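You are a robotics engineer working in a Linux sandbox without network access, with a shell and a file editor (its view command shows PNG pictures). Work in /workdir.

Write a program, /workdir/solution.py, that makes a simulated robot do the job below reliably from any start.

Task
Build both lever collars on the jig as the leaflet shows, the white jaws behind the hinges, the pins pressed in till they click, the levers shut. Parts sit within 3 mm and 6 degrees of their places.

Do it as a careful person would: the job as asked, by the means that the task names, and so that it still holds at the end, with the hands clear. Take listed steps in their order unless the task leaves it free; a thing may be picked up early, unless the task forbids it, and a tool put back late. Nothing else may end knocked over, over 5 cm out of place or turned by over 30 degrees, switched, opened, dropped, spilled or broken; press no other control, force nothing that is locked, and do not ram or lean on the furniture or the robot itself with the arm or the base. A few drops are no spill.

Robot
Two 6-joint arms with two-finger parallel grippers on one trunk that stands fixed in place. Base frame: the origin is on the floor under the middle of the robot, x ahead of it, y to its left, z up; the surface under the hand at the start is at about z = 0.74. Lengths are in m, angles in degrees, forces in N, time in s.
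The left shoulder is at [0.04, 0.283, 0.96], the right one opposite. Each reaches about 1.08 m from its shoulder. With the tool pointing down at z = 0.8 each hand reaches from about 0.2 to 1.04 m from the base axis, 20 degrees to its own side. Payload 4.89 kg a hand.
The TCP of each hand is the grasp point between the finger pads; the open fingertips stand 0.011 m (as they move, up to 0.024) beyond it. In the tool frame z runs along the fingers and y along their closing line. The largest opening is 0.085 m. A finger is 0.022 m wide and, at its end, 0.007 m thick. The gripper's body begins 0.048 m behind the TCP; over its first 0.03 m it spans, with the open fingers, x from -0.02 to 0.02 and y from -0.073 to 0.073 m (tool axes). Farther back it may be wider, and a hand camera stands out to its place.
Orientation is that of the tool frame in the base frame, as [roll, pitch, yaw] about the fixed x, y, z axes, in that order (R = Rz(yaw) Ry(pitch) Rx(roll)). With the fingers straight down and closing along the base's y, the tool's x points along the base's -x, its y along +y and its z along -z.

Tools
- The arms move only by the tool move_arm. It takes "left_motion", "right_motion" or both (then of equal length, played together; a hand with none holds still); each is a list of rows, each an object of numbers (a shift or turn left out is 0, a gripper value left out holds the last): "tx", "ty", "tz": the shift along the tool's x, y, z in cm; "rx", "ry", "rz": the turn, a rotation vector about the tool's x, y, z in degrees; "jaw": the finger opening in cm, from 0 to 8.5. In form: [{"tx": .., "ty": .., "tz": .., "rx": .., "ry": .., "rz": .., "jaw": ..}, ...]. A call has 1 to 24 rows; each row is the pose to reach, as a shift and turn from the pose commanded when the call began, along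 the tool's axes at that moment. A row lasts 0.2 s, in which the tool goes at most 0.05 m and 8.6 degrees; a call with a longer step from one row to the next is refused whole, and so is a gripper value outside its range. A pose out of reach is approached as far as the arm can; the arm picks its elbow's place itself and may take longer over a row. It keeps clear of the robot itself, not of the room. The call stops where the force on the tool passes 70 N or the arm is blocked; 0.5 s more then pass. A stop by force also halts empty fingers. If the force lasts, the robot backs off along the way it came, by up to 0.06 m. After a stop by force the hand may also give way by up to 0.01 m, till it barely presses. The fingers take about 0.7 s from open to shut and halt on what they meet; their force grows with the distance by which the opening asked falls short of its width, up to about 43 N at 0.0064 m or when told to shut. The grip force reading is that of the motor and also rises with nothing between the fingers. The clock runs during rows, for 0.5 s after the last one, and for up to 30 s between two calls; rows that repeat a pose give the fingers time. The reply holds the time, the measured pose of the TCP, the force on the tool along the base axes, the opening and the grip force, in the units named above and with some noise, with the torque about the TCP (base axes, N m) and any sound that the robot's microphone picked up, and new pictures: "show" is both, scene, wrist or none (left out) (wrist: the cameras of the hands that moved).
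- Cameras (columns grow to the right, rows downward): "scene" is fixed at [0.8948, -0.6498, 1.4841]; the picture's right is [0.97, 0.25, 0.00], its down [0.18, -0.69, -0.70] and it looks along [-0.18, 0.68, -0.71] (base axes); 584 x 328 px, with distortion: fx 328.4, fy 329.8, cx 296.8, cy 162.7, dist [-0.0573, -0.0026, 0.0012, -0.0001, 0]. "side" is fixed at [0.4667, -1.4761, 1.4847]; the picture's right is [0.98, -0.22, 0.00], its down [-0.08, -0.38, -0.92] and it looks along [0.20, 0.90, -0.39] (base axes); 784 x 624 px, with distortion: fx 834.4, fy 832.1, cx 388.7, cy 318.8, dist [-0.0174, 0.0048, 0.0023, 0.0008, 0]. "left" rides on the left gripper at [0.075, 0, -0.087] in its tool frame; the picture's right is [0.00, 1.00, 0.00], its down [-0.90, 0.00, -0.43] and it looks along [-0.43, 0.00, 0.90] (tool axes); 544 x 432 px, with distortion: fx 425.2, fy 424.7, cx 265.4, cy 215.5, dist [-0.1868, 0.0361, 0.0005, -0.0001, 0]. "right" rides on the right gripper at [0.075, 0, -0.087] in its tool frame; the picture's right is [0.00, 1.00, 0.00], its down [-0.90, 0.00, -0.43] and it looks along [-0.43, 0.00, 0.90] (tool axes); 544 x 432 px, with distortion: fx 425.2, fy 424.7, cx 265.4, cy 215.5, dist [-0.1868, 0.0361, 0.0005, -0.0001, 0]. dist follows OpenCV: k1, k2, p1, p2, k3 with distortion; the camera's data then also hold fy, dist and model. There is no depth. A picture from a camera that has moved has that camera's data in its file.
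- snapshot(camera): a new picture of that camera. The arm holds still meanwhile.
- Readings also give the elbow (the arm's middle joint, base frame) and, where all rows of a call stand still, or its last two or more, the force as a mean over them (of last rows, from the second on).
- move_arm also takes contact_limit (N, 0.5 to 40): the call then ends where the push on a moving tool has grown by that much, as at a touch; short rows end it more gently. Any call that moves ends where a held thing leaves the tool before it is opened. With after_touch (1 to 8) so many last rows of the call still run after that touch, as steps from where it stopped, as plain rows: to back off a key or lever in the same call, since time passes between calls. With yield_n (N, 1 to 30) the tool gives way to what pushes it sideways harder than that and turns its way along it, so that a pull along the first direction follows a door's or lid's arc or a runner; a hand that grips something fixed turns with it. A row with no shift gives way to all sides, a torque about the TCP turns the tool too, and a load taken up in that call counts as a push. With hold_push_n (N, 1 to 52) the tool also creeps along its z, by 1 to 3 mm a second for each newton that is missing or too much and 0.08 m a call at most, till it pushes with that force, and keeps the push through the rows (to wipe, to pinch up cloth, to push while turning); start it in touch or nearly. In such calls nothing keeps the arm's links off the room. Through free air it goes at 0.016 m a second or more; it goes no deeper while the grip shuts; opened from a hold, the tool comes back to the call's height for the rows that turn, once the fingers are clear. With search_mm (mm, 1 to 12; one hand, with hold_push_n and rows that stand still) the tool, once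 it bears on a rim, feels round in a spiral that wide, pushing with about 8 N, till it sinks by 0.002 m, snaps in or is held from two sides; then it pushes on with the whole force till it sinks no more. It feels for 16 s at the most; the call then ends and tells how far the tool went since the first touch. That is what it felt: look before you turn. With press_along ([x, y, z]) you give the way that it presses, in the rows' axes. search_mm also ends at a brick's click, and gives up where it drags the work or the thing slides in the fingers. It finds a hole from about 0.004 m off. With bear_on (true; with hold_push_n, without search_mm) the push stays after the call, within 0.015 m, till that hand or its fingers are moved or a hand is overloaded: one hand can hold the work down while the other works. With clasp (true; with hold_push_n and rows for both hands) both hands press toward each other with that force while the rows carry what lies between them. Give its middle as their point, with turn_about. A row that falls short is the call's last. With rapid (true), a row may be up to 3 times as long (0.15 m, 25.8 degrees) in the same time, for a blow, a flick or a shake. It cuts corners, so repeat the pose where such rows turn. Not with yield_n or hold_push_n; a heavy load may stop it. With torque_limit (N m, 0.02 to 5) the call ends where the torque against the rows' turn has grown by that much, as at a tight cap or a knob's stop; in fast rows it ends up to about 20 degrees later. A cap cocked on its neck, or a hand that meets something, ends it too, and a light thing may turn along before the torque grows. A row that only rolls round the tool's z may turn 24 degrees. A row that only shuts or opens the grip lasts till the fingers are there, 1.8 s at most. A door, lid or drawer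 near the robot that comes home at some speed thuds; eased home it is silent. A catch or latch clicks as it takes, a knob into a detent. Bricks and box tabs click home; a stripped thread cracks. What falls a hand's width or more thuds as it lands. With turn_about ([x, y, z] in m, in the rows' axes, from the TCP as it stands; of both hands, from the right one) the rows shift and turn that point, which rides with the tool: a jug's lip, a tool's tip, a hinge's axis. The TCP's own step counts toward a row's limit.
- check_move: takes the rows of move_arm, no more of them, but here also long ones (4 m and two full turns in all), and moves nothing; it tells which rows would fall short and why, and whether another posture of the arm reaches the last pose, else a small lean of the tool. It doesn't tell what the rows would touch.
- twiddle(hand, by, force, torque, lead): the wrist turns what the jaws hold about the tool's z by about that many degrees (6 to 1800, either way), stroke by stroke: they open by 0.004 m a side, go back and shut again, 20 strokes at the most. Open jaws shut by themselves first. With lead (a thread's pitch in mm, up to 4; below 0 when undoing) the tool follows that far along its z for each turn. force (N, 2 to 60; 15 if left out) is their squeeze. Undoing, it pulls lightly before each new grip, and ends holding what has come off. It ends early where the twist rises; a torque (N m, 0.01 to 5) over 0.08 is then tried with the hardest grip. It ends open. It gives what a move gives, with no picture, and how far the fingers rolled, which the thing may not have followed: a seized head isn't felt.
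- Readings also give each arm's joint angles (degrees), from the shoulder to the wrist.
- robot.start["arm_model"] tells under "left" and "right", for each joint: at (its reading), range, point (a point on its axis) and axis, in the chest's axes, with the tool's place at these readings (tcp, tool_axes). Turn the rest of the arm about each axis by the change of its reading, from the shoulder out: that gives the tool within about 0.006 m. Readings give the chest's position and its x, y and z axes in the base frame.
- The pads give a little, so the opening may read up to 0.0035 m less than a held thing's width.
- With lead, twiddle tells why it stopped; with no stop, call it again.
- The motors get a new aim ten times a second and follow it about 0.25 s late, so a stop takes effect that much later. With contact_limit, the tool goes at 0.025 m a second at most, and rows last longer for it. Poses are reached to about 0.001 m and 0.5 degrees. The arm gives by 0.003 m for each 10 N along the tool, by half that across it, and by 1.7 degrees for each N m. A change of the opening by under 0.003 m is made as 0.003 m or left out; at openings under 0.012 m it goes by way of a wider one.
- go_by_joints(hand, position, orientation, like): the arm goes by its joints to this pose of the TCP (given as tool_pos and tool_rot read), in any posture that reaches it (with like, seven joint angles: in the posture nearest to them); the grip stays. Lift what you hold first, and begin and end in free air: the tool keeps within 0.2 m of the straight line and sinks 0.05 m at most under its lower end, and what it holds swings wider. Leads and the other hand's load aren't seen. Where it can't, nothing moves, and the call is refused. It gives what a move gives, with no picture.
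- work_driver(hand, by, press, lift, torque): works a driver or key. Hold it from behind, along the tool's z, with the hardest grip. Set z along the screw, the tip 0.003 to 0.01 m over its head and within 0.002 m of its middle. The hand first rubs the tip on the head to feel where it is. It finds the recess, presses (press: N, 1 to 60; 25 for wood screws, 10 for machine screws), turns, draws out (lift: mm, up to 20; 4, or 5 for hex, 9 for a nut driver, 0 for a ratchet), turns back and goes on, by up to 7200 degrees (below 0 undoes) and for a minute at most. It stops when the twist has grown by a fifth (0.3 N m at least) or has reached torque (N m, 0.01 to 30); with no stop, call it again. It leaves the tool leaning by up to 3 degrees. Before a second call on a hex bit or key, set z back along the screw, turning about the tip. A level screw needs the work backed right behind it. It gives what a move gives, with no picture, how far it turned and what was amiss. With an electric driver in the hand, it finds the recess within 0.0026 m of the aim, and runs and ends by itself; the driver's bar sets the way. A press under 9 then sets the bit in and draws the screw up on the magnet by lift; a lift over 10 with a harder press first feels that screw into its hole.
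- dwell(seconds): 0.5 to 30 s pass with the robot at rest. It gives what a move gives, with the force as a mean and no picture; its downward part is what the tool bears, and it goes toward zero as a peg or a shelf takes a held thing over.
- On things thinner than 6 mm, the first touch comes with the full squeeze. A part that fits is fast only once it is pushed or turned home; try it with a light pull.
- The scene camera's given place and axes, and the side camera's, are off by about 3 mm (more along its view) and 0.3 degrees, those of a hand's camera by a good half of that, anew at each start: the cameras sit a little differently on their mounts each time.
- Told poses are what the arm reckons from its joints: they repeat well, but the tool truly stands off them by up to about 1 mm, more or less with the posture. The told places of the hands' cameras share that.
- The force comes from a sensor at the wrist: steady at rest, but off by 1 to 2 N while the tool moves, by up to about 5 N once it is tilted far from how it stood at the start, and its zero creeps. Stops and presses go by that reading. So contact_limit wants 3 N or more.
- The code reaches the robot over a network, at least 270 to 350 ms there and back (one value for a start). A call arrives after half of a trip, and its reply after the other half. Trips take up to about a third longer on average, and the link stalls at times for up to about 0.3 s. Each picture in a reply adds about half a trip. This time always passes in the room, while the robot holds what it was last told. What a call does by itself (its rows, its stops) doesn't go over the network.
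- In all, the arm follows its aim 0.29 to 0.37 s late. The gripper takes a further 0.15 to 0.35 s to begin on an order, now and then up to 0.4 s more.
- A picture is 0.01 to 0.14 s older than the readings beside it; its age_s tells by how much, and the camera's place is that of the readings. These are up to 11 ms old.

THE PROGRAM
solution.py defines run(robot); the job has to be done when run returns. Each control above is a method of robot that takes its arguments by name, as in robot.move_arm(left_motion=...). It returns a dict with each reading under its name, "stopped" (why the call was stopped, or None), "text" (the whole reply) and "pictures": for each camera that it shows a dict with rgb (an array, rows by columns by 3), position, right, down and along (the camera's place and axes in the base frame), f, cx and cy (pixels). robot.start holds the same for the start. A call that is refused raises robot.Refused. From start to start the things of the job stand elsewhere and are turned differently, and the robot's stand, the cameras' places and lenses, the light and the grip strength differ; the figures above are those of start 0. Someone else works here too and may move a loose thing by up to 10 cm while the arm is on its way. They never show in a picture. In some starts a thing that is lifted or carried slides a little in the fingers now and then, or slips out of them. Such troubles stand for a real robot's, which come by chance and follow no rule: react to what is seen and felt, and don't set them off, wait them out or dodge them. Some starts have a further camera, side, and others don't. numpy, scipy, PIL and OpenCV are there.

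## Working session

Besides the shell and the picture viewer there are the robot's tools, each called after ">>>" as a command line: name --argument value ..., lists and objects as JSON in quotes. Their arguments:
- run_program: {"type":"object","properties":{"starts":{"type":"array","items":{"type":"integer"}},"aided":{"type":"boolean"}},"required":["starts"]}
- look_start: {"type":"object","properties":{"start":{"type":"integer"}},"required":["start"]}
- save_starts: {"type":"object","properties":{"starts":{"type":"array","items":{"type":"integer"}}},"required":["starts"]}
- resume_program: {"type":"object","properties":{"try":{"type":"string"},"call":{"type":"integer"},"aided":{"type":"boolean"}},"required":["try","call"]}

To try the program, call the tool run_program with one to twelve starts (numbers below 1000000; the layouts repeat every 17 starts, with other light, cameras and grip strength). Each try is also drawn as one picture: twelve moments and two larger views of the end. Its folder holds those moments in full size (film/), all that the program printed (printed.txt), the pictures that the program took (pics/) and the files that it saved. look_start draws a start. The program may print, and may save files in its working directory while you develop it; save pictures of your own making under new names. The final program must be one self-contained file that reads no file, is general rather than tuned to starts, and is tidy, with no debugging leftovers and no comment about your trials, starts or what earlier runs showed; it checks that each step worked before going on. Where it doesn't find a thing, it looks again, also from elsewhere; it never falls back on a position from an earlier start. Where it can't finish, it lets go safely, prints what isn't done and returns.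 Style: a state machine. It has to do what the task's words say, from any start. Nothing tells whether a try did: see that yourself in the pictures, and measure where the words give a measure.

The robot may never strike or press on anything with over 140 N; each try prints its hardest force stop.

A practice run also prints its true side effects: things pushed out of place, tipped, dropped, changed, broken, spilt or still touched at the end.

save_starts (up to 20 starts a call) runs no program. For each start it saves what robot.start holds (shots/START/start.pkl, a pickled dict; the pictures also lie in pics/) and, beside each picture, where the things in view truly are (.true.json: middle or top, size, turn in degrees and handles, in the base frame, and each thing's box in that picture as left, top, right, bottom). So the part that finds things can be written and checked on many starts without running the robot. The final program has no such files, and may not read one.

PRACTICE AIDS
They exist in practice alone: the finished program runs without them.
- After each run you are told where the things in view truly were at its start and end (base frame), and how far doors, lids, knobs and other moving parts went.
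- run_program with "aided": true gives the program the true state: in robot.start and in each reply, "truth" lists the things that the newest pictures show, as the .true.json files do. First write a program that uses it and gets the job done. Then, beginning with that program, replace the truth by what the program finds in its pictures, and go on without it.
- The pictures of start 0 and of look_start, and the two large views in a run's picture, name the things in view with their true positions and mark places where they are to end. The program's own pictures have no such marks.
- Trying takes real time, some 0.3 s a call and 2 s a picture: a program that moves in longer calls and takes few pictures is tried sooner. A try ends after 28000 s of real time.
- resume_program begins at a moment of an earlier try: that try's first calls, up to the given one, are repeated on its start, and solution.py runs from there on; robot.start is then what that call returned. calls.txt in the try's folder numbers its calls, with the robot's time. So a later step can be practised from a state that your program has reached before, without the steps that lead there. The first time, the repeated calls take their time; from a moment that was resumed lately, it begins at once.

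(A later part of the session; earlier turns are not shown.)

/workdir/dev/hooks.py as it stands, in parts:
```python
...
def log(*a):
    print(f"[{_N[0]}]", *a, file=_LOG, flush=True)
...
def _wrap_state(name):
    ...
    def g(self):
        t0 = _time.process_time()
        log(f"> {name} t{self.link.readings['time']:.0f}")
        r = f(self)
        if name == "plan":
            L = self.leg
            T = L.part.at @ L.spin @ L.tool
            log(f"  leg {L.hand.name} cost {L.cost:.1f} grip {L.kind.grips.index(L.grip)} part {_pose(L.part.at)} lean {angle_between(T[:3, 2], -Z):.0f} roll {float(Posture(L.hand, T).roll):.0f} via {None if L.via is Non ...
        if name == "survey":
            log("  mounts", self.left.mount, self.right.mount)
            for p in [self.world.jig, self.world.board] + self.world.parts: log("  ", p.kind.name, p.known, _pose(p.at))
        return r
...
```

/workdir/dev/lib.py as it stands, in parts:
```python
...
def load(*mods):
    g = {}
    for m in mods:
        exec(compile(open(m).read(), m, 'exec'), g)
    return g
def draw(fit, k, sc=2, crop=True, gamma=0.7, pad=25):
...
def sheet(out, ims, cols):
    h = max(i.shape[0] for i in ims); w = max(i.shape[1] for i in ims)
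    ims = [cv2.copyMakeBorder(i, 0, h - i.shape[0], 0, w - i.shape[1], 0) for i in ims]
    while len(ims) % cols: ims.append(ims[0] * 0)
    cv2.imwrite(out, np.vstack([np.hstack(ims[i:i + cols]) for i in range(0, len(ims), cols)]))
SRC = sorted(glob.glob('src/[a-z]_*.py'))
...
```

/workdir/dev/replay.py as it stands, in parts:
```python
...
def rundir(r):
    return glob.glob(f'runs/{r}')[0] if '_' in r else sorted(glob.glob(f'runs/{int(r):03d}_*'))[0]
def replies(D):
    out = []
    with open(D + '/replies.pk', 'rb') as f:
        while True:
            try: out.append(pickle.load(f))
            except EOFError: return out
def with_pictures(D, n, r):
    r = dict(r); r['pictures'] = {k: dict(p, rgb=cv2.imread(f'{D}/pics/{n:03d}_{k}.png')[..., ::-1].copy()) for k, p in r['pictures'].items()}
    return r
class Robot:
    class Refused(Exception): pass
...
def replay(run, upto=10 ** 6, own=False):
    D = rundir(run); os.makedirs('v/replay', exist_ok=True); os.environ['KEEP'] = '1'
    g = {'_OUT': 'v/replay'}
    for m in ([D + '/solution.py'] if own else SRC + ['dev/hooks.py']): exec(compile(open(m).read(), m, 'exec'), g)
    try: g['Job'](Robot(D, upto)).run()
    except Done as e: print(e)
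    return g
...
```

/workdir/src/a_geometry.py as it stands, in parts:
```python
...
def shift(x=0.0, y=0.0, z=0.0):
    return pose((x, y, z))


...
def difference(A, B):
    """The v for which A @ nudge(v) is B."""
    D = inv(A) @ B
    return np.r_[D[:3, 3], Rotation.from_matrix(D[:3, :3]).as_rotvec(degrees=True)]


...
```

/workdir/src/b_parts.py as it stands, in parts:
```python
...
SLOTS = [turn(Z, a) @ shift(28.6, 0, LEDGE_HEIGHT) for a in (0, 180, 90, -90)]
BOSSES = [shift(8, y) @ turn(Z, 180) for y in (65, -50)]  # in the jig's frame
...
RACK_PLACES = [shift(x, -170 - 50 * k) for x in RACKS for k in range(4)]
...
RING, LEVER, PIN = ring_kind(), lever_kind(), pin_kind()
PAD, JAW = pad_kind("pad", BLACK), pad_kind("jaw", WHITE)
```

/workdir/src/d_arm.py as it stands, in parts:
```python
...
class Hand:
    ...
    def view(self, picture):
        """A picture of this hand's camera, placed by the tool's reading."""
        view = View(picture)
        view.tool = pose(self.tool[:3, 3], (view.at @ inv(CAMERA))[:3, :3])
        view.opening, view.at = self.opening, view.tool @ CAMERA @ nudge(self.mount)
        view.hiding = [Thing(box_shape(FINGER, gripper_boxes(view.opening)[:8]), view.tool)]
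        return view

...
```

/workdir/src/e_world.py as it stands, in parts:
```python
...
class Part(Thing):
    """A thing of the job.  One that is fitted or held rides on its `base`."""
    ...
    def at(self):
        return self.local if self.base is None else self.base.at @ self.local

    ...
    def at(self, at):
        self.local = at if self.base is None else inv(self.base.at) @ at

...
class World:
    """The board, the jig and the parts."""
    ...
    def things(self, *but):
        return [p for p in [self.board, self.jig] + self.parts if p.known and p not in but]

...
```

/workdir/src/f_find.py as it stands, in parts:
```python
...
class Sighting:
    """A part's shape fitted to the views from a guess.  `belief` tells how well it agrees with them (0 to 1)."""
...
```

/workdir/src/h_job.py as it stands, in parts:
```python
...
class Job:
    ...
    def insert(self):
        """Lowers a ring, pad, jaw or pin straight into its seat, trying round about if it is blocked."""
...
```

View /workdir/runs/013_start2/film.png

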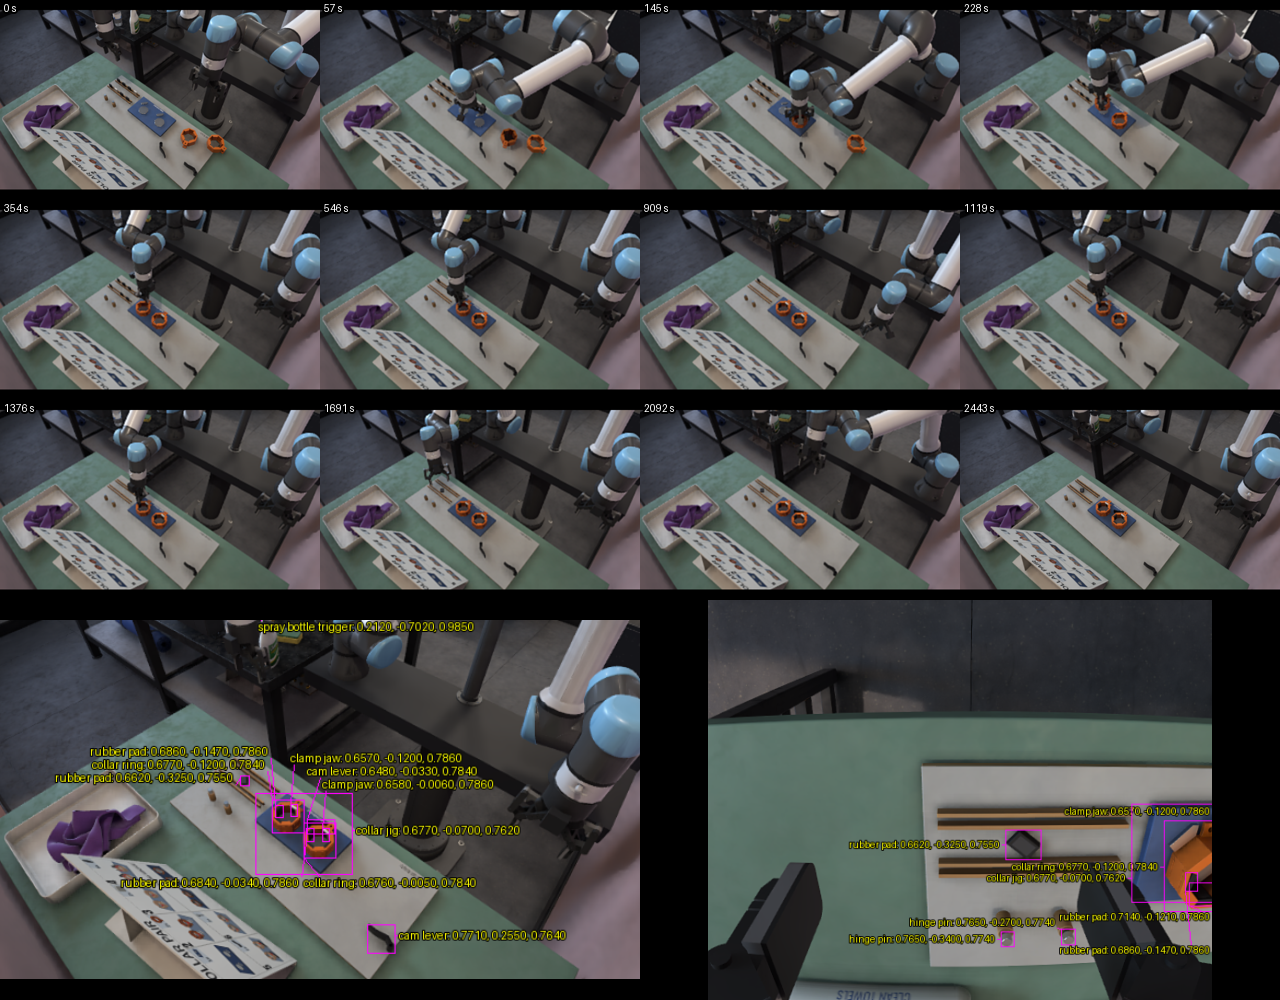

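```bash
cd /workdir && R=runs/013_start2; grep -n "##\|feel\|measure\|search\|leg\|cpu" $R/log.txt | sed -n '28,400p' | cut -d: -f2- | cut -c1-140 | awk '!/search.*None/ || ++n%8==0' | head -170
```

```text
[150]   measure jaw in ring 2: True err [-0.2  0.1 -0.3 -0.1 -0.1  0.1]
[150] ## step: pad 1 in ring 1
[150]   leg right cost 0.6 grip 0 part [ 688.6 -239.2  751.3] y-0.4 t0.1 lean 0 roll -95 via None cpu 0.5
[163]     feel False err [ 0.2 -0.4 16.8 -0.2  0.   0.1] F[-0.2  0.9 -0.5]
[166]   measure pad 1 in ring 1: True err [ 0.2 -0.   0.2  0.   0.1  0. ]
[166] ## step: pad 2 in ring 1
[166]   leg right cost 0.6 grip 0 part [ 688.6 -290.2  751.2] y0.2 t0.1 lean 0 roll 91 via None cpu 0.2
[179]     feel False err [ 0.5 -0.  16.7 -0.1  0.1 -0. ] F[0.6 2.3 0.2]
[182]   measure pad 2 in ring 1: True err [ 0.2 -0.3 -1.3  0.2  0.1 -0. ]
[182] ## step: pad 3 in ring 1
[182]   leg right cost 0.6 grip 0 part [ 628.5 -289.5  751.4] y0.3 t0.1 lean 0 roll -89 via None cpu 0.2
[194]     feel False err [-0.4 -0.5 16.9  0.1  0.   0.2] F[0.4 1.6 0.4]
[197]   measure pad 3 in ring 1: True err [ 0.2  0.4  3.8 -0.1  0.1 -0. ]
[203]   measure pad 3 in ring 1: True err [ 0.1  0.3 -1.1 -0.3  0.   0.1]
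[203] ## step: pad 1 in ring 2
[203]   leg right cost 0.6 grip 0 part [ 628.4 -340.2  751.4] y-0.3 t0.1 lean 0 roll -85 via None cpu 0.2
[215]     feel False err [-0.1 -0.4 16.7 -0.   0.1  0.2] F[ 0.1  0.9 -0.1]
[218]   measure pad 1 in ring 2: False err [ 0.2 -0.1 16.9 -0.   0.1  0.4]
[222]   measure pad 1 in ring 2: True err [-0.3 -0.1  0.8  0.2  1.   0.3]
[222] ## step: pad 2 in ring 2
[222]   leg right cost 0.6 grip 0 part [ 688.5 -391.   751.3] y0.6 t0.1 lean 0 roll 100 via None cpu 0.1
[234]     feel False err [ 0.1  0.3 17.2  0.1  0.1 -0.1] F[ 0.3  0.3 -0.9]
[237]   measure pad 2 in ring 2: False err [-0.4  0.2 17.3  0.2  0.1 -0.2]
[241]   measure pad 2 in ring 2: False err [-0.  -0.3 18.2  0.2  0.2 -0.3]
[241] ## trouble: the pad is not in its seat
[246]   search pad at [ 684.6 -148.5  751.1] cpu 8.8 b0.56 [ 527.1 -130.4  738.6] y-176.2 t0.0 T:[-157.9   17.6  -31.9] yaw -81.2 tilt 0/0
[287]   search pad at [831.8 -63.5 751.1] cpu 3.1 None
[291]   search pad at [635.1 -70.8 751.1] cpu 9.4 b0.43 [526.5   4.4 739. ] y179.8 t9.1 T:[-157.9  -15.7  -31.7] yaw 89.8 tilt 9/0
[328]   search pad at [ 795.6 -470.6  751.3] cpu 1.1 None
[333]   search pad at [634.5 329.2 750.8] cpu 6.7 b0.45 [526.3 318.2 738.5] y0.1 t3.1 T:[-158.9  296.4  -32. ] yaw -89.9 tilt 3/0
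[344] ## a pad can't be found
[344] ## step: pad 2 in ring 2
[344]   leg right cost 1.1 grip 0 part [ 628.3 -390.5  751.4] y-0.1 t0.1 lean 0 roll 100 via None cpu 0.1
[357]     feel True err [ 0.3  0.9 30.5  0.1  0.2  0.2] F[1.2 1.2 0.8]
[361]     feel True err [-0.   0.5 29.4  0.1 -0.2 -0.2] F[0.8 1.4 1.7]
[364]     feel True err [ 0.7  0.  31.5 -0.2  0.1 -0.2] F[1.4 0.8 0.2]
[367]     feel True err [ 0.3  1.7 30.4  0.1 -0.1  0.2] F[0.1 0.7 1.6]
[370]     feel True err [-0.5  0.  30.9 -0.1  0.1 -0.2] F[0.4 0.7 1.2]
[373]     feel True err [-0.2  0.  31.4  0.1  0.1  0.2] F[ 1.  -0.4  1.8]
[377]     feel True err [ 0.8  0.6 29.4  0.1 -0.1 -0.1] F[1.2 0.6 1.1]
[380]     feel True err [-0.   0.9 31.2 -0.3  0.2 -0.1] F[1.  0.9 0.9]
[383]     feel True err [-1.1  0.7 31.2  0.1 -0.2  0. ] F[ 0.5 -0.2  1. ]
[386]     feel True err [-1.3 -1.3 30.5 -0.3  0.2 -0.1] F[0.6 0.7 1.1]
[389]     feel True err [ 0.9 -1.2 31.3  0.  -0.2  0. ] F[1.1 0.2 0.9]
[392]     feel True err [ 0.4 -0.5 31.   0.  -0.1  0. ] F[0.7 0.7 1.6]
[393] ## trouble: the pad doesn't go in
[399]     feel True err [241.3 -52.6 -21.1   0.5  -0.1  90.4] F[ 0.6  0.4 -0.1]
[403] ## step: ring 2
[407]   measure ring 2: True err [ 0.8 -0.3  1.1  0.2  0.3 -0.4]
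[407] ## step: pad 2 in ring 2
[407]   leg right cost 0.8 grip 0 part [ 628.7 -389.4  751.4] y-0.5 t0.1 lean 0 roll 100 via None cpu 0.1
[419]     feel True err [ 0.2 -0.6 29.5 -0.1 -0.   0.3] F[0.9 0.7 1.3]
[423]     feel True err [ 0.3  0.2 29.3 -0.  -0.2 -0.3] F[1.3 0.9 0.6]
[426]     feel True err [-0.1 -0.2 30.9 -0.1  0.1  0.1] F[0.5 0.5 0.3]
[429]     feel True err [-0.2 -0.3 31.  -0.1  0.1  0.1] F[0.4 0.1 1.2]
[432]     feel True err [-0.7  0.2 31.   0.2 -0.2  0.2] F[ 1.5 -0.1  0.8]
[435]     feel True err [ 0.  -0.8 31.  -0.1  0.1 -0.4] F[0.2 0.4 0.9]
[439]     feel True err [ 1.   0.9 29.5  0.2 -0.1  0.4] F[1.5 0.3 0.7]
[442]     feel True err [-0.1  0.9 30.1 -0.1  0.2 -0.2] F[1.1 1.2 1.1]
[445]     feel True err [-0.7 -0.2 31.3 -0.5 -0.1 -0.1] F[0.9 0.2 0.5]
[448]     feel True err [-0.5 -0.8 31.   0.3 -0.1 -0.1] F[ 0.4 -0.5  0.4]
[451]     feel True err [-0.8 -1.  30.8 -0.1  0.3  0.4] F[0.9 0.7 0.3]
[454]     feel True err [ 1.  -0.5 31.7 -0.1  0.3 -0.1] F[1.9 0.3 0.1]
[455] ## trouble: the pad doesn't go in
[461]     feel True err [241.4 -52.6 -21.6   0.4   0.2  90.2] F[ 1.6 -0.4  0.5]
[465] ## step: ring 2
[469]   measure ring 2: True err [ 0.6 -0.4  1.4  0.1  0.4 -0.3]
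[469] ## step: pad 2 in ring 2
[469]   leg right cost 1.1 grip 0 part [ 629.1 -389.8  751.4] y-2.4 t0.0 lean 0 roll 98 via None cpu 0.1
[481]     feel True err [ 0.1 -0.3 29.7 -0.3 -0.1 -0.2] F[1.2 0.5 1. ]
[485]     feel True err [-0.   0.2 29.9  0.3  0.2  0.3] F[0.9 0.1 1.1]
[488]     feel True err [ 0.7  0.2 30.9 -0.1 -0.2 -0.1] F[ 1.1 -0.2  0.9]
[491]     feel True err [-0.1  1.5 31.1  0.3  0.2 -0.1] F[0.8 0.3 0.4]
[494]     feel True err [-0.5 -0.3 30.7 -0.1 -0.2 -0.1] F[0.6 0.2 0.7]
[497]     feel True err [-0.2 -0.9 31.1 -0.1  0.3  0.2] F[0.3 0.7 1.8]
[501]     feel True err [ 1.   0.7 29.7  0.1 -0.  -0.3] F[1.2 0.6 1.3]
[504]     feel True err [-0.2  1.8 30.9  0.1 -0.1  0.2] F[1.6 1.  0.6]
[507]     feel True err [-1.3 -0.4 31.  -0.1  0.2 -0.1] F[ 0.7 -0.3  0.5]
[510]     feel True err [-0.1 -1.  31.  -0.1  0.2 -0.1] F[1.8 0.6 0.5]
[513]     feel True err [ 0.1 -1.2 31.   0.2 -0.2 -0.1] F[1.3 0.7 1. ]
[516]     feel True err [ 1.2 -0.6 31.6 -0.1  0.2  0.4] F[ 1.   1.2 -0.6]
[517] ## trouble: the pad doesn't go in
[523] ## trouble: the pad has left the fingers
[528]   search pad at [ 629.  -390.4  751.1] cpu 6.5 b0.45 [ 628.5 -389.4  750.9] y2.1 t0.0 T:[-0.5 -0.4 -0.6] yaw 2.1 tilt 0/0
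[535]   search pad at [ 628.5 -389.4  766.4] cpu 4.7 b0.54 [ 629.1 -389.1  751.3] y0.1 t0.0 T:[ 0.1 -0.1 -0.2] yaw 0.1 tilt 0/0
[535] ## step: ring 2
[539]   measure ring 2: True err [ 0.1 -0.7  0.5 -0.1  0.5 -0.4]
[539] ## step: pad 2 in ring 2
[539]   leg right cost 1.6 grip 0 part [ 629.1 -389.1  751.3] y0.1 t0.0 lean 0 roll 101 via None cpu 0.1
[552]     feel True err [ 0.2  0.7 29.9  0.  -0.   0.1] F[1.8 0.5 1.3]
[556]     feel True err [-0.2  0.2 29.5 -0.   0.1 -0.2] F[0.6 0.8 1.1]
[559]     feel True err [ 0.6  0.2 31.6 -0.1  0.1  0.3] F[1.  1.2 0.2]
[562]     feel True err [ 0.9  0.6 31.   0.3 -0.2 -0.2] F[ 1.9  0.3 -0.1]
[565]     feel True err [-0.8  0.3 30.7 -0.1  0.1 -0.2] F[ 1.1  1.  -0.2]
[568]     feel True err [ 0.  -0.7 30.9 -0.1  0.1  0.3] F[1.8 0.5 1.3]
[572]     feel True err [ 1.4  0.6 30.2  0.  -0.2  0. ] F[1.2 0.5 0.4]
[575]     feel True err [-0.6  1.5 30.4 -0.   0.4  0.1] F[1.3 0.5 0.6]
[578]     feel True err [-0.6 -0.2 30.8  0.  -0.3  0. ] F[0.9 0.9 0.9]
[581]     feel True err [-1.1 -0.4 31.1 -0.   0.4  0.1] F[1.4 0.2 0.1]
[584]     feel True err [ 0.7 -0.7 31.6  0.  -0.3  0. ] F[1.3 0.3 0. ]
[587]     feel True err [ 1.4  0.2 31.2  0.   0.2  0.1] F[ 1.5  0.7 -0.5]
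[588] ## trouble: the pad doesn't go in
[594]     feel True err [240.4 -53.3 -20.5   0.   -0.1  90. ] F[ 0.6  0.3 -0.4]
[598] ## step: ring 2
[602]   measure ring 2: True err [ 0.6 -0.3  1.4  0.   0.6 -0.3]
[602] ## step: pad 2 in ring 2
[602]   leg right cost 1.2 grip 0 part [ 628.7 -388.4  751.4] y-0.1 t0.0 lean 0 roll 100 via None cpu 0.1
[614]     feel True err [-0.2  0.1 28.9 -0.2  0.1 -0.1] F[0.4 0.5 0.7]
[618]     feel True err [-0.4  0.4 28.7  0.1 -0.1 -0.1] F[1.6 0.9 0.6]
[621]     feel True err [ 1.   0.3 31.7  0.1 -0.1 -0.1] F[ 1.6  0.7 -0.1]
[624]     feel True err [-0.2  0.5 30.4 -0.1  0.2  0.3] F[1.2 0.1 0.3]
[627]     feel True err [-0.7 -0.  31.1  0.2 -0.2 -0.2] F[1.1 0.4 0.7]
[630]     feel True err [-0.3 -1.  31.  -0.1  0.2 -0.2] F[0.3 0.1 1.3]
[634]     feel True err [ 0.5  0.9 29.1  0.3 -0.1  0.2] F[0.8 0.5 0.6]
[637]     feel True err [-0.4  0.9 31.  -0.4  0.   0.2] F[ 1.  -0.3  0.8]
[640]     feel True err [-1.   0.3 31.2  0.3 -0.1 -0.3] F[2.1 0.2 1.3]
[643]     feel True err [-1.  -0.9 30.7 -0.   0.3  0.1] F[1.  0.2 0.2]
[646]     feel True err [ 0.3 -0.8 31.1 -0.  -0.5  0.1] F[ 0.6 -0.1  0.1]
[649]     feel True err [ 1.3 -0.5 31.5 -0.   0.3  0.1] F[0.7 0.8 0.6]
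[650] ## trouble: the pad doesn't go in
[656]     feel True err [240.8 -53.5 -21.3   0.7   0.   90.8] F[1.  0.4 0.1]
[660] ## step: ring 2
[664]   measure ring 2: True err [ 0.6 -0.1  1.4  0.1  0.6 -0.4]
[664] ## step: pad 2 in ring 2
[664]   leg right cost 1.0 grip 0 part [ 628.7 -388.5  751.4] y-0.5 t0.0 lean 10 roll 105 via None cpu 0.1
[676]     feel True err [-0.2 -0.5 29.6 -0.1  0.2 -0.1] F[ 1.7 -0.3  1. ]
[680]     feel True err [-0.1 -0.4 29.3 -0.2 -0.2  0. ] F[ 1.4 -0.4  0.5]
[683]     feel True err [ 0.3 -0.2 30.8  0.1  0.1  0.1] F[1.7 0.2 1. ]
[686]     feel True err [ 0.3  0.5 31.3  0.1  0.1  0.1] F[1.4 0.  1.1]
[689]     feel True err [-1.   0.4 30.7 -0.3 -0.3 -0. ] F[ 1.4  0.5 -0.1]
[692]     feel True err [-0.4 -0.6 31.2  0.1  0.1  0.1] F[1.1 0.3 1.2]
[696]     feel True err [ 0.8  0.5 30.1 -0.2 -0.1 -0.3] F[ 1.5  0.3 -0.1]
[699]     feel True err [-0.9  1.5 30.5  0.3  0.2  0.2] F[1.  0.6 1.9]
[702]     feel True err [-0.4  0.3 30.9 -0.1 -0.1  0.2] F[ 1.8 -0.2  0.8]
[705]     feel True err [-1.3 -1.  31.5 -0.2 -0.1 -0.3] F[2.2 0.  0.8]
[708]     feel True err [ 0.2 -1.1 30.5  0.4 -0.1  0.1] F[ 2.  -0.2  0.1]
[711]     feel True err [ 1.2 -0.6 31.3 -0.3 -0.1  0.1] F[1.2 0.4 0.2]
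[712] ## trouble: the pad doesn't go in
[714] ## trouble: the pad has left the fingers
[719]   search pad at [ 639.5 -338.1  751.1] cpu 10.4 b0.39 [ 672.1 -312.9  754.9] y158.0 t90.0 T:[-0.   0.3 -0.1] yaw 157.0 tilt 90/90
[725]   search pad at [ 662.  -324.7  754.9] cpu 5.0 b0.52 [ 672.  -312.9  755.7] y-149.1 t90.0 T:[-0.1  0.4  0.7] yaw -150.1 tilt 90/90
[725] ## step: ring 2
[729]   measure ring 2: True err [ 0.3 -0.   1.4  0.1  0.5 -0.2]
[729] ## step: pad 2 in ring 2
[729] ## trouble: no way to take the pad
[737]   search pad at [ 661.9 -324.6  755.7] cpu 5.1 b0.56 [ 651.6 -336.4  755.9] y-75.3 t90.0 T:[-0.3  0.3  0.9] yaw -76.3 tilt 90/90
[737] ## step: pad 3 in ring 2
[737] ## trouble: no way to take the pad
[744]   search pad at [ 661.7 -324.7  755.9] cpu 5.2 b0.46 [ 671.8 -312.9  755.8] y118.1 t90.0 T:[-0.3  0.3  0.8] yaw 117.1 tilt 90/90
[744] ## step: pad 3 in ring 2
[744] ## trouble: no way to take the pad
[752]   search pad at [ 661.7 -324.7  755.8] cpu 4.7 b0.67 [ 651.6 -336.3  755.5] y-4.2 t90.0 T:[-0.3  0.5  0.5] yaw -5.2 tilt 90/90
[752] ## step: pad 3 in ring 2
[752] ## trouble: no way to take the pad
[760]   search pad at [ 661.7 -324.5  755.5] cpu 4.9 b0.44 [ 651.6 -336.1  755.3] y53.1 t90.0 T:[-0.3  0.6  0.3] yaw 52.1 tilt 90/90
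[760] ## step: pad 3 in ring 2
[760] ## trouble: no way to take the pad
[767]   search pad at [ 661.7 -324.4  755.3] cpu 5.4 b0.42 [ 671.4 -312.9  755.1] y37.6 t90.0 T:[-0.7  0.3  0.1] yaw 36.6 tilt 90/90
[767] ## step: pad 3 in ring 2
[767] ## trouble: no way to take the pad
[775]   search pad at [ 661.3 -324.7  755.1] cpu 5.3 b0.33 [ 671.9 -313.1  755. ] y35.0 t90.0 T:[-0.3  0.2  0. ] yaw 34.0 tilt 90/90
[775] ## step: pad 3 in ring 2
[775] ## trouble: no way to take the pad
[783]   search pad at [ 661.7 -324.8  755. ] cpu 5.3 b0.55 [ 671.9 -313.   755.9] y-62.7 t90.0 T:[-0.2  0.2  0.9] yaw -63.7 tilt 90/90
[783] ## step: pad 3 in ring 2
[783] ## trouble: no way to take the pad
[791]   search pad at [ 661.8 -324.8  755.9] cpu 5.2 b0.53 [ 651.5 -336.4  755.4] y66.6 t90.0 T:[-0.3  0.3  0.4] yaw 65.6 tilt 90/90
[791] ## step: pad 3 in ring 2
[791] ## trouble: no way to take the pad
[798]   search pad at [ 661.7 -324.7  755.4] cpu 5.8 b0.47 [ 671.5 -312.9  755.2] y-51.5 t90.0 T:[-0.6  0.4  0.2] yaw -52.5 tilt 90/90
```

```bash
cd /workdir && R=runs/013_start2; cat > dev/pics.py <<'E'
# pics.py out cols scale run:calls[:crop]...   montage of the program's pictures
import sys; sys.path.insert(0,'dev')
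from replay import *
ims=[]
for a in sys.argv[4:]:
    r,ns,*c=a.split(':'); D=rundir(r)
    for n in ns.split(','):
      for f in sorted(glob.glob(f'{D}/pics/{int(n):03d}_*.png')):
        im=(255*(cv2.imread(f)/255.)**float(os.environ.get('G',.8))).astype('u1')
        if c: x0,y0,x1,y1=map(int,c[0].split(',')); im=im[y0:y1,x0:x1]
        s=float(sys.argv[3]); im=cv2.resize(im,None,fx=s,fy=s,interpolation=cv2.INTER_CUBIC if s>1 else cv2.INTER_AREA)
        cv2.putText(im,f'{D[5:]} {os.path.basename(f)[:-4]}',(5,14),0,.45,(0,255,255),1,cv2.LINE_AA); ims.append(im)
sheet(sys.argv[1],ims,int(sys.argv[2]))
E
python dev/pics.py v/m.png 3 0.9 13:61,128,153,218,237,241; grep "^\[\(218\|237\|241\|197\)\]" $R/log.txt | cut -c1-150; grep -n "lever" $R/log.txt | tail -60 | cut -c1-170
```

```text
[197]     sight jig b0.40 e0.69 c0.76 n301 d[ 0.2 -0.3  0.   0.2] T:[-0.9 -0.6 -1. ] yaw 90.0 tilt 0/0
[197]     sight ring b0.80 e0.87 c0.96 n463 d[ 0.1 -0.1 -0.3 -0.3] T:[-0.4  0.2  0.5] yaw 0.2 tilt 0/0
[197]     sight pad b0.19 e0.26 c0.85 n17 d[ -0.6  -0.1 -18.2  -0.3] T:[-1.8  0.5  0.1] yaw -0.8 tilt 0/0
[197]     sight pad b0.35 e0.65 c0.74 n33 d[ -0.8   0.3 -13.4  -0.3] T:[-1.9  0.9  4.9] yaw -0.8 tilt 0/0
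[197]     sight pad b0.16 e0.45 c0.59 n39 d[-0.1  0.2 -4.4 -0.4] T:[-1.2  0.8 13.9] yaw -0.9 tilt 0/0
[197]     sight pad b0.11 e0.38 c0.54 n44 d[-0.3  0.2  0.3 -0.3] T:[-1.4  0.8 18.6] yaw -0.8 tilt 0/0
[197]   measure pad 3 in ring 1: True err [ 0.2  0.4  3.8 -0.1  0.1 -0. ]
[197] > press t466
[218]     sight jig b0.32 e0.85 c0.61 n193 d[ 0.3  1.7 -0.3 -0.1] T:[-0.6  1.  -1.3] yaw 89.9 tilt 0/0
[218]     sight ring b0.73 e0.79 c0.96 n447 d[-0.5 -1.8  0.1 -0.1] T:[-1.1  0.7  0.4] yaw -0.3 tilt 0/0
[218]     sight pad b0.26 e0.47 c0.75 n33 d[ -0.   -0.1 -15.3  -0.3] T:[0.3 1.2 2.4] yaw -1.3 tilt 0/0
[218]     sight pad b0.30 e0.54 c0.74 n33 d[ -0.    0.5 -13.1  -0.2] T:[0.3 1.9 4.6] yaw -1.2 tilt 0/0
[218]     sight pad b0.13 e0.35 c0.60 n40 d[-0.  -0.  -4.3 -0.4] T:[ 0.3  1.3 13.4] yaw -1.3 tilt 0/0
[218]     sight pad b0.08 e0.31 c0.52 n44 d[ 0.   0.   1.4 -0.4] T:[ 0.3  1.3 19.1] yaw -1.4 tilt 0/0
[218]   measure pad 1 in ring 2: False err [ 0.2 -0.1 16.9 -0.   0.1  0.4]
[218] > check_again t508
[237]     sight jig b0.36 e0.77 c0.69 n350 d[ 0.5 -0.5 -0.7  0.1] T:[ 0.2 -0.5 -1.9] yaw 89.9 tilt 0/0
[237]     sight ring b0.69 e0.76 c0.95 n525 d[-0.5  0.   0.6  0. ] T:[-0.1 -0.2  0.5] yaw -0.3 tilt 0/0
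[237]     sight pad b0.28 e0.45 c0.79 n32 d[ -0.6  -0.5 -18.5   0.4] T:[-1.  -1.1 -0.2] yaw 4.9 tilt 0/0
[237]     sight pad b0.30 e0.53 c0.74 n33 d[ -0.7  -0.4 -13.6   0.3] T:[-1.1 -1.   4.6] yaw 4.9 tilt 0/0
[237]     sight pad b0.12 e0.33 c0.60 n39 d[-0.3 -0.2 -5.5  0.4] T:[-0.6 -0.7 12.8] yaw 4.9 tilt 0/0
[237]     sight pad b0.08 e0.27 c0.55 n45 d[-0.2 -0.2  0.7  0.3] T:[-0.5 -0.6 18.9] yaw 4.8 tilt 1/0
[237]   measure pad 2 in ring 2: False err [-0.4  0.2 17.3  0.2  0.1 -0.2]
[237] > check_again t549
[241]     sight jig b0.31 e0.56 c0.75 n645 d[-0.6  0.2  0.3 -0.1] T:[-0.3 -0.2 -1.7] yaw 89.8 tilt 0/0
[241]     sight ring b0.64 e0.70 c0.95 n857 d[ 1.1  0.2 -1.2  0.2] T:[ 0.4  0.1 -0.5] yaw -0.2 tilt 0/0
[241]     sight pad b0.19 e0.39 c0.70 n60 d[  0.3  -0.3 -16.8   0.2] T:[-0.  -0.9  1.4] yaw 4.7 tilt 1/0
[241]     sight pad b0.24 e0.47 c0.72 n62 d[  0.4  -0.3 -16.4   0.1] T:[ 0.1 -0.9  1.8] yaw 4.6 tilt 1/0
[241]     sight pad b0.06 e0.21 c0.51 n83 d[ 0.2 -0.1 -3.5  0.1] T:[-0.2 -0.6 14.7] yaw 4.7 tilt 0/0
[241]     sight pad b0.05 e0.21 c0.49 n83 d[ 0.2 -0.1 -2.8 -0.2] T:[-0.1 -0.6 15.5] yaw 4.4 tilt 1/0
[241]   measure pad 2 in ring 2: False err [-0.  -0.3 18.2  0.2  0.2 -0.3]
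[241] ## trouble: the pad is not in its seat
[241] > recover t559
8:[34]   search lever at [699.9 243.8 763.3] cpu 15.0 b0.80 [772.8 284.8 751.2] y142.6 t0.0 T:[-0.4  1.3 -0.4] yaw -0.4 tilt 0/0
9:[34]   search lever at [699.9 243.8 763.3] cpu 10.7 b0.75 [769.   81.4 751.2] y-63.8 t0.0 T:[-0.5  0.5 -0.4] yaw 0.2 tilt 0/0
25:[34]    lever True [772.8 284.8 751.2] y142.6 t0.0
26:[34]    lever True [769.   81.4 751.2] y-63.8 t0.0
690:[814] ## step: lever of ring 1
694:[817]     sight lever b0.36 e0.69 c0.72 n148 d[ 0.1  0.1  0.1 -0. ] T:[-0.3  0.6 -0.2] yaw 0.2 tilt 0/0
699:[826]     sight lever* b0.58 e0.76 c0.87 n221 d[-1.2 -0.1  0.7 -0.3] T:[-0.1  0.5  0.5] yaw -0.4 tilt 4/1
700:[826]     sight lever* b0.58 e0.76 c0.87 n222 d[-1.2 -0.   0.7 -0.3] T:[-0.1  0.5  0.4] yaw -0.4 tilt 4/1
701:[826]     sight lever* b0.57 e0.76 c0.87 n223 d[-1.2 -0.1  0.6 -0.3] T:[-0.1  0.5  0.4] yaw -0.4 tilt 4/1
702:[826]     sight lever* b0.40 e0.57 c0.84 n205 d[ 0.1  0.2  1.5 -0. ] T:[0.6 0.6 0.7] yaw -0.1 tilt 1/1
711:[834]     sight lever b0.52 e0.59 c0.94 n122 d[ 1.2  0.7  0.  -1.1] T:[-0.4  1.4  0.4] yaw 0.2 tilt 0/0
712:[834]   measure lever of ring 1: True err [ -0.9  -0.3  -0.1   0.1   0.2 -13.2]
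713:[834] ## step: lever of ring 2
717:[837]     sight lever b0.62 e0.70 c0.94 n185 d[ 0.1 -0.6 -0.1  0.1] T:[-0.3  0.8 -0.4] yaw -0.3 tilt 0/0
725:[849]     sight lever* b0.44 e0.63 c0.84 n258 d[0.1 0.9 1.2 0.1] T:[0.3 0.5 0.2] yaw -0.2 tilt 0/0
726:[849]     sight lever* b0.45 e0.63 c0.84 n258 d[0.2 0.9 1.1 0.1] T:[0.3 0.5 0.1] yaw -0.3 tilt 0/0
727:[849]     sight lever* b0.45 e0.63 c0.84 n256 d[0.2 0.7 0.9 0. ] T:[ 0.3  0.4 -0. ] yaw -0.3 tilt 1/0
728:[849]     sight lever* b0.45 e0.63 c0.84 n257 d[0.2 0.7 0.8 0. ] T:[ 0.3  0.4 -0.1] yaw -0.3 tilt 1/0
730:[855]     sight lever b0.62 e0.72 c0.93 n185 d[ 0.9 -0.8 -1.3  0.1] T:[-0.6  0.3 -0.4] yaw -0.2 tilt 0/0
```

View /workdir/v/m.png

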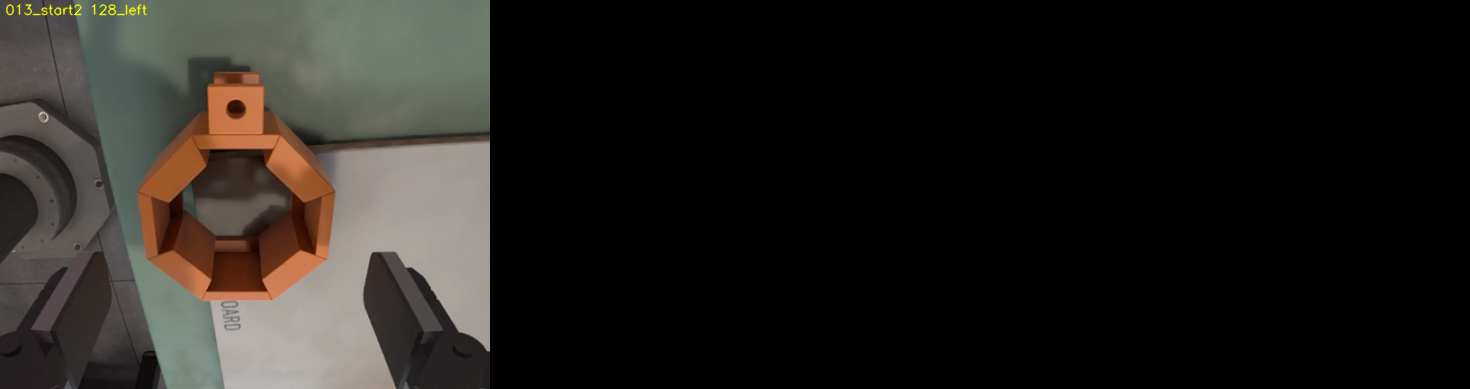

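```bash
cd /workdir && R=runs/013_start2; ls $R/pics/*.png | head -24 | xargs -n1 basename | tr '\n' ' '; ls $R/pics/*.png | wc -l; grep "wrist" $R/trace.txt | head -20 | cut -d' ' -f1 | tr '\n' ' '; grep -c wrist $R/trace.txt; tail -2 $R/calls.txt;  ls $R/pics/*.png | sort -V | tail -2; sed -n '5,12p' $R/calls.txt; head -12 $R/trace.txt | cut -c1-120; sed -n '690,745p' $R/log.txt | cut -c1-150
```

```text
000_left.png 000_right.png 000_scene.png 000_side.png 005_right.png 007_right.png 010_right.png 013_right.png 017_right.png 020_right.png 023_right.png 027_left.png 031_left.png 035_left.png 038_left.png 041_left.png 043_left.png 046_left.png 049_left.png 060_left.png 067_left.png 070_left.png 080_left.png 084_left.png 277
[4] [6] [8] [10] [13] [15] [17] [20] [23] [26] [28] [30] [32] [34] [36] [45] [51] [53] [61] [65] 273
1041 2441.9 s move_arm
1042 2443.1 s move_arm
runs/013_start2/pics/1104_left.png
runs/013_start2/pics/1106_left.png
5 11.5 s move_arm
6 12.7 s move_arm
7 14.8 s move_arm
8 16.0 s move_arm
9 21.5 s move_arm
10 22.6 s move_arm
11 27.5 s move_arm
12 32.0 s move_arm
[1] t2.1 l6 p[ 519.9  400.8 1019.8] r[-179.8, 0.0, -179.9] F[0.0, -0.4, 0.2] w85.1   
[2] t3.9 r4 p[ 519.6 -399.3 1019.5] r[179.9, 0.1, 179.9] F[0.3, 0.3, -0.1] w85.1   
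[3] t7.8 r8 p[ 567.7  -68.4 1029.9] r[-180.0, 0.0, -180.0] F[0.1, 0.8, -0.5] w85.1   
[4] t9.9 r1 p[ 567.7  -68.4 1029.9] r[-180.0, 0.0, -180.0] F[0.1, 0.8, -0.7] w85.1 {'show': 'wrist'}  
[5] t11.5 r2 p[ 609.6 -100.1 1029.6] r[-180.0, -0.1, -180.0] F[-0.2, 1.5, -0.4] w85.1   
[6] t12.7 r1 p[ 609.6 -100.  1029.7] r[-180.0, 0.0, -180.0] F[-0.3, 1.6, -0.5] w85.1 {'show': 'wrist'}  
[7] t14.8 r4 p[680.6 -96.7 873.3] r[-180.0, -0.2, 180.0] F[0.3, 1.1, -0.6] w85.1   
[8] t16.0 r1 p[680.6 -96.7 873.4] r[180.0, 0.0, -180.0] F[0.5, 1.0, -0.5] w85.1 {'show': 'wrist'}  
[9] t21.5 r21 p[ 703.  -115.7  869.4] r[180.0, 15.1, -40.0] F[-0.3, 1.2, -0.6] w85.1   
[10] t22.6 r1 p[ 702.8 -115.3  869.4] r[180.0, 15.2, -40.0] F[-0.1, 1.4, -0.7] w85.1 {'show': 'wrist'}  
[11] t27.5 r18 p[694.2 -92.5 869.8] r[-180.0, -7.5, -159.9] F[0.1, 0.9, -0.2] w85.1   
[12] t32.0 r18 p[685.5 -69.5 869.1] r[179.8, 15.2, 79.9] F[-1.1, 0.6, -0.2] w85.1   
[814] ## step: lever of ring 1
[814] > plan t1944
[814]   leg left cost 3.1 grip 0 part [769.   81.4 751.2] y-63.8 t0.0 lean 10 roll 69 via None cpu 0.2
[814] > approach t1944
[817]     sight lever b0.36 e0.69 c0.72 n148 d[ 0.1  0.1  0.1 -0. ] T:[-0.3  0.6 -0.2] yaw 0.2 tilt 0/0
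[817] > pick t1959
[821] > slide_in t1967
[826]     sight jig b0.00 e0.61 c0.07 n140 d[-0.   0.9  0.8  0.2] T:[ 0.2  0.6 -1.3] yaw 90.1 tilt 1/0
[826]     sight ring b0.49 e0.53 c0.96 n321 d[-0.7  0.3  0.9  0.3] T:[0.4 0.  0.1] yaw 0.3 tilt 1/0
[826]     sight lever* b0.58 e0.76 c0.87 n221 d[-1.2 -0.1  0.7 -0.3] T:[-0.1  0.5  0.5] yaw -0.4 tilt 4/1
[826]     sight lever* b0.58 e0.76 c0.87 n222 d[-1.2 -0.   0.7 -0.3] T:[-0.1  0.5  0.4] yaw -0.4 tilt 4/1
[826]     sight lever* b0.57 e0.76 c0.87 n223 d[-1.2 -0.1  0.6 -0.3] T:[-0.1  0.5  0.4] yaw -0.4 tilt 4/1
[826]     sight lever* b0.40 e0.57 c0.84 n205 d[ 0.1  0.2  1.5 -0. ] T:[0.6 0.6 0.7] yaw -0.1 tilt 1/1
[828]     feel True err [ -0.1  19.3  -0.2  -0.5  -0.  -38.1] F[ 0.6 -0.7 -0.2]
[830]     feel False err [  0.4   0.4   0.2   0.6  -0.  -12. ] F[-0.2 -1.2  0.1]
[831]     sight jig b0.20 e0.70 c0.54 n166 d[0.2 0.8 1.1 0.4] T:[ 0.3  0.5 -1. ] yaw 90.3 tilt 1/0
[831]     sight ring b0.64 e0.70 c0.95 n611 d[0.  0.1 0.7 0.1] T:[0.4 0.1 0.7] yaw 0.4 tilt 1/0
[831] > align t1991
[832] > check t1994
[834]     sight jig b0.28 e0.79 c0.60 n250 d[-0.   0.9  1.   0.3] T:[ 0.2  0.6 -1.1] yaw 90.1 tilt 1/0
[834]     sight ring b0.62 e0.76 c0.90 n476 d[-0.1  0.  -0.2  0. ] T:[0.3 0.1 0.5] yaw 0.4 tilt 1/0
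[834]     sight lever b0.52 e0.59 c0.94 n122 d[ 1.2  0.7  0.  -1.1] T:[-0.4  1.4  0.4] yaw 0.2 tilt 0/0
[834]   measure lever of ring 1: True err [ -0.9  -0.3  -0.1   0.1   0.2 -13.2]
[834] ## step: lever of ring 2
[834] > plan t1998
[834]   leg left cost 4.6 grip 0 part [772.8 284.8 751.2] y142.6 t0.0 lean 0 roll -88 via None cpu 0.1
[834] > approach t1998
[837]     sight lever b0.62 e0.70 c0.94 n185 d[ 0.1 -0.6 -0.1  0.1] T:[-0.3  0.8 -0.4] yaw -0.3 tilt 0/0
[837] > pick t2003
[841] > slide_in t2012
[845]     sight jig out of view
[845]     sight ring out of view
[845] ## trouble: the ring is not where it was
[845] > recover t2021
[845] > set_down t2021
[849]     sight lever* b0.44 e0.63 c0.84 n258 d[0.1 0.9 1.2 0.1] T:[0.3 0.5 0.2] yaw -0.2 tilt 0/0
[849]     sight lever* b0.45 e0.63 c0.84 n258 d[0.2 0.9 1.1 0.1] T:[0.3 0.5 0.1] yaw -0.3 tilt 0/0
[849]     sight lever* b0.45 e0.63 c0.84 n256 d[0.2 0.7 0.9 0. ] T:[ 0.3  0.4 -0. ] yaw -0.3 tilt 1/0
[849]     sight lever* b0.45 e0.63 c0.84 n257 d[0.2 0.7 0.8 0. ] T:[ 0.3  0.4 -0.1] yaw -0.3 tilt 1/0
[851]     feel True err [-131.8 -405.4  -16.2   -0.5    0.3  -36.9] F[ 0.5 -1.1  1.2]
[855]     sight lever b0.62 e0.72 c0.93 n185 d[ 0.9 -0.8 -1.3  0.1] T:[-0.6  0.3 -0.4] yaw -0.2 tilt 0/0
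[855] > locate t2040
[859] ## trouble: the jig can't be seen
[859] > recover t2051
[860] > locate t2052
[864] ## trouble: the jig can't be seen
[864] > recover t2061
[865] > locate t2063
[869] ## trouble: the jig can't be seen
[869] > recover t2072
[870] > locate t2074
[874] ## trouble: the jig can't be seen
[874] > recover t2082
[875] > locate t2084
[879] ## trouble: the jig can't be seen
[879] > recover t2093
```

```bash
cd /workdir && python - <<'E'
s=open('dev/replay.py').read()
s=s.replace('''def with_pictures(D, n, r):
    r = dict(r); r['pictures'] = {k: dict(p, rgb=cv2.imread(f'{D}/pics/{n:03d}_{k}.png')[..., ::-1].copy()) for k, p in r['pictures'].items()}
    return r
''','''import functools
@functools.lru_cache(None)
def numbering(D):
    calls = [n for n, (c, a, r) in enumerate(replies(D)) if r['pictures']]
    files = sorted({int(os.path.basename(f).split('_')[0]) for f in glob.glob(D + '/pics/*.png')})
    return dict(zip(calls, files))
def with_pictures(D, n, r):
    r = dict(r); r['pictures'] = {k: dict(p, rgb=cv2.imread(f'{D}/pics/{numbering(D)[n]:03d}_{k}.png')[..., ::-1].copy()) for k, p in r['pictures'].items()}
    return r
def mounts(D):
    import re
    l = [l for l in open(D + '/log.txt') if 'mounts' in l][-1]
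    return dict(zip(('left', 'right'), (np.array(x.split(), float) for x in re.findall(r'\\[([^\\]]*)\\]', l)[1:])))
@functools.lru_cache(8)
def cached(D): return replies(D)
def view_at(g, run, n):
    D = rundir(run); R = cached(D); r = with_pictures(D, n, R[n][2]); name = list(r['pictures'])[0]
    class Rb: start = {**R[0][2], **r}
    h = g['Hand'](g['Link'](Rb), name); h.mount = mounts(D)[name]
    v = h.view(r['pictures'][name]); v.truth = r.get('truth', []); v.n = n
    return v
''')
open('dev/replay.py','w').write(s)
s=open('dev/pics.py').read()
s=s.replace("{int(n):03d}_*","{numbering(D)[int(n)]:03d}_*").replace("{os.path.basename(f)[:-4]}","{n}")
open('dev/pics.py','w').write(s)
s=open('dev/hooks.py').read()
s=s.replace('''log("  mounts", self.left.mount, self.right.mount)''','''log("  mounts", *(np.array2string(h.mount, precision=3) for h in self.hands))''')
open('dev/hooks.py','w').write(s)
E
python dev/pics.py v/m.png 3 0.9 13:61,153,218,237,826,845
```

```text
(no output)
```

View /workdir/v/m.png

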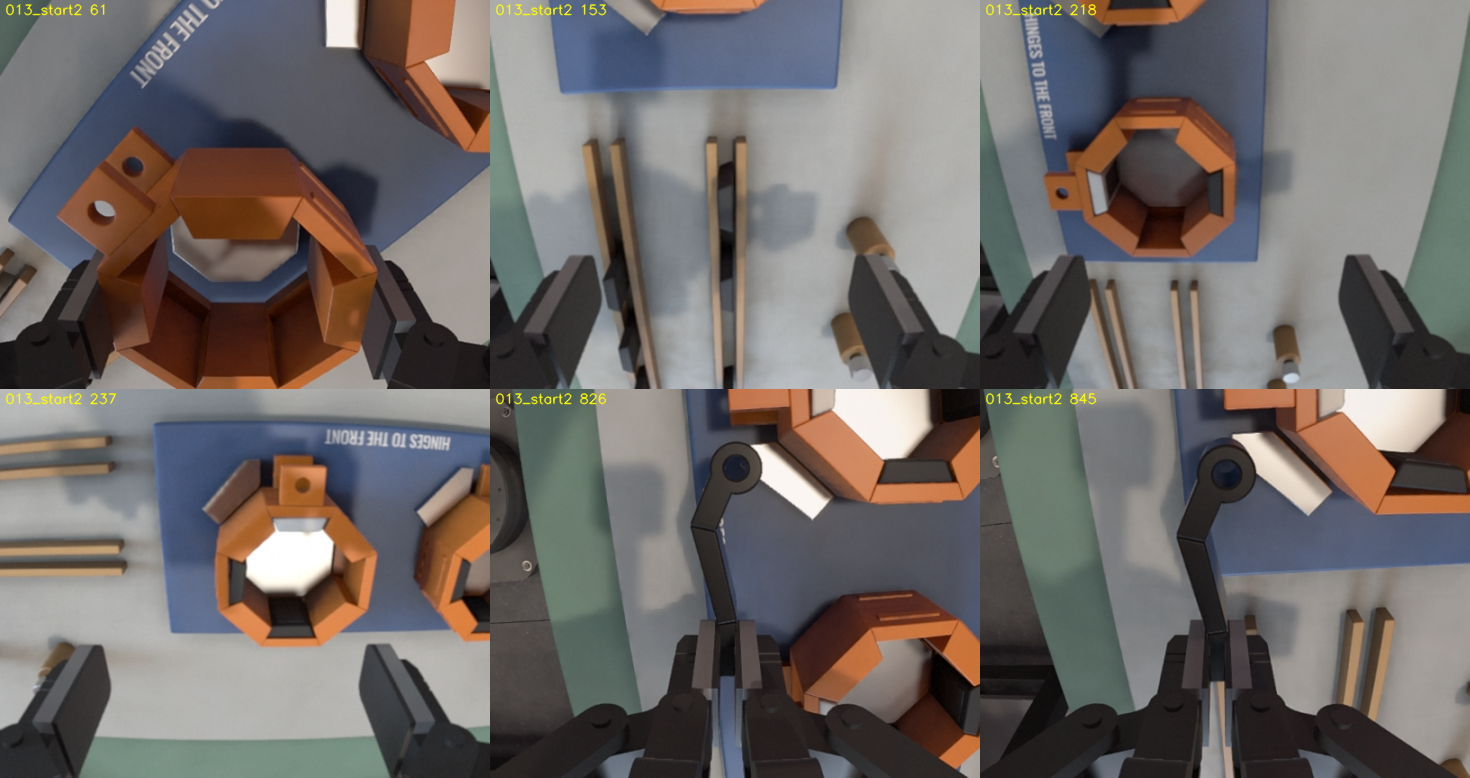

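```bash
cd /workdir && cat > dev/t9.py <<'E'
import sys; sys.path.insert(0,'dev')
from replay import *
g=load(*SRC); globals().update(g)
np.set_printoptions(precision=1,suppress=True)
W=World(shift(677,-70,766)); r=[Part(RING,W.jig.at@b) for b in BOSSES]; W.parts+=r
ims=[]
for n,ring,slot,kind in ((133,0,0,JAW),(166,0,1,PAD),(197,0,3,PAD),(218,1,1,PAD),(237,1,2,PAD),(241,1,2,PAD)):
    v=view_at(g,'13',n); R=r[ring]
    R.at=Sighting(RING,R.at,[v],W.things(R),(2,2,.4,.05,.05,4)).at
    s=Sighting(kind,R.at@SLOTS[slot],[v],W.things(),(1,1,1,1,1,4),(5,3,2))
    print(n,round(s.belief,2),round(s.edges,2),round(s.colour,2),difference(R.at@SLOTS[slot],s.at))
    ims.append(draw(s.fit,0,sc=5,pad=14))
for n,k in ((153,4),(169,5)):
    v=view_at(g,'13',n)
    s=Sighting(PAD,W.board.at@RACK_PLACES[k],[v],W.things(),(2,2,.3,.2,.2,4),(10,6,3,2))
    print(n,round(s.belief,2),round(s.edges,2),round(s.colour,2),difference(W.board.at@RACK_PLACES[k],s.at))
    ims.append(draw(s.fit,0,sc=4,pad=14))
sheet('v/m.png',ims,4)
E
python dev/t9.py
```

```text
133 0.81 0.83 0.99 [-1.   0.4 -0.  -0.4 -0.3 -3.5]
166 0.33 0.48 0.83 [ 0.3  0.8 -0.4 -0.3  0.1  0. ]
197 0.31 0.52 0.77 [ 0.2  0.7 -0.3 -0.3  0.  -0.2]
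218 0.29 0.48 0.77 [ 0.4  0.7 -0.3 -0.3  0.1  0.2]
237 0.3 0.48 0.8 [ 0.2 -0.8 -0.4  0.3  0.   0.5]
241 0.34 0.63 0.74 [-0.1  0.7 -0.3 -0.2  0.1 -0.3]
153 0.41 0.5 0.91 [ 1.3  0.7 -0.   0.  -0.  -0.6]
169 0.53 0.57 0.96 [-0.1  0.3 -0.   0.   0.  -0.5]
```

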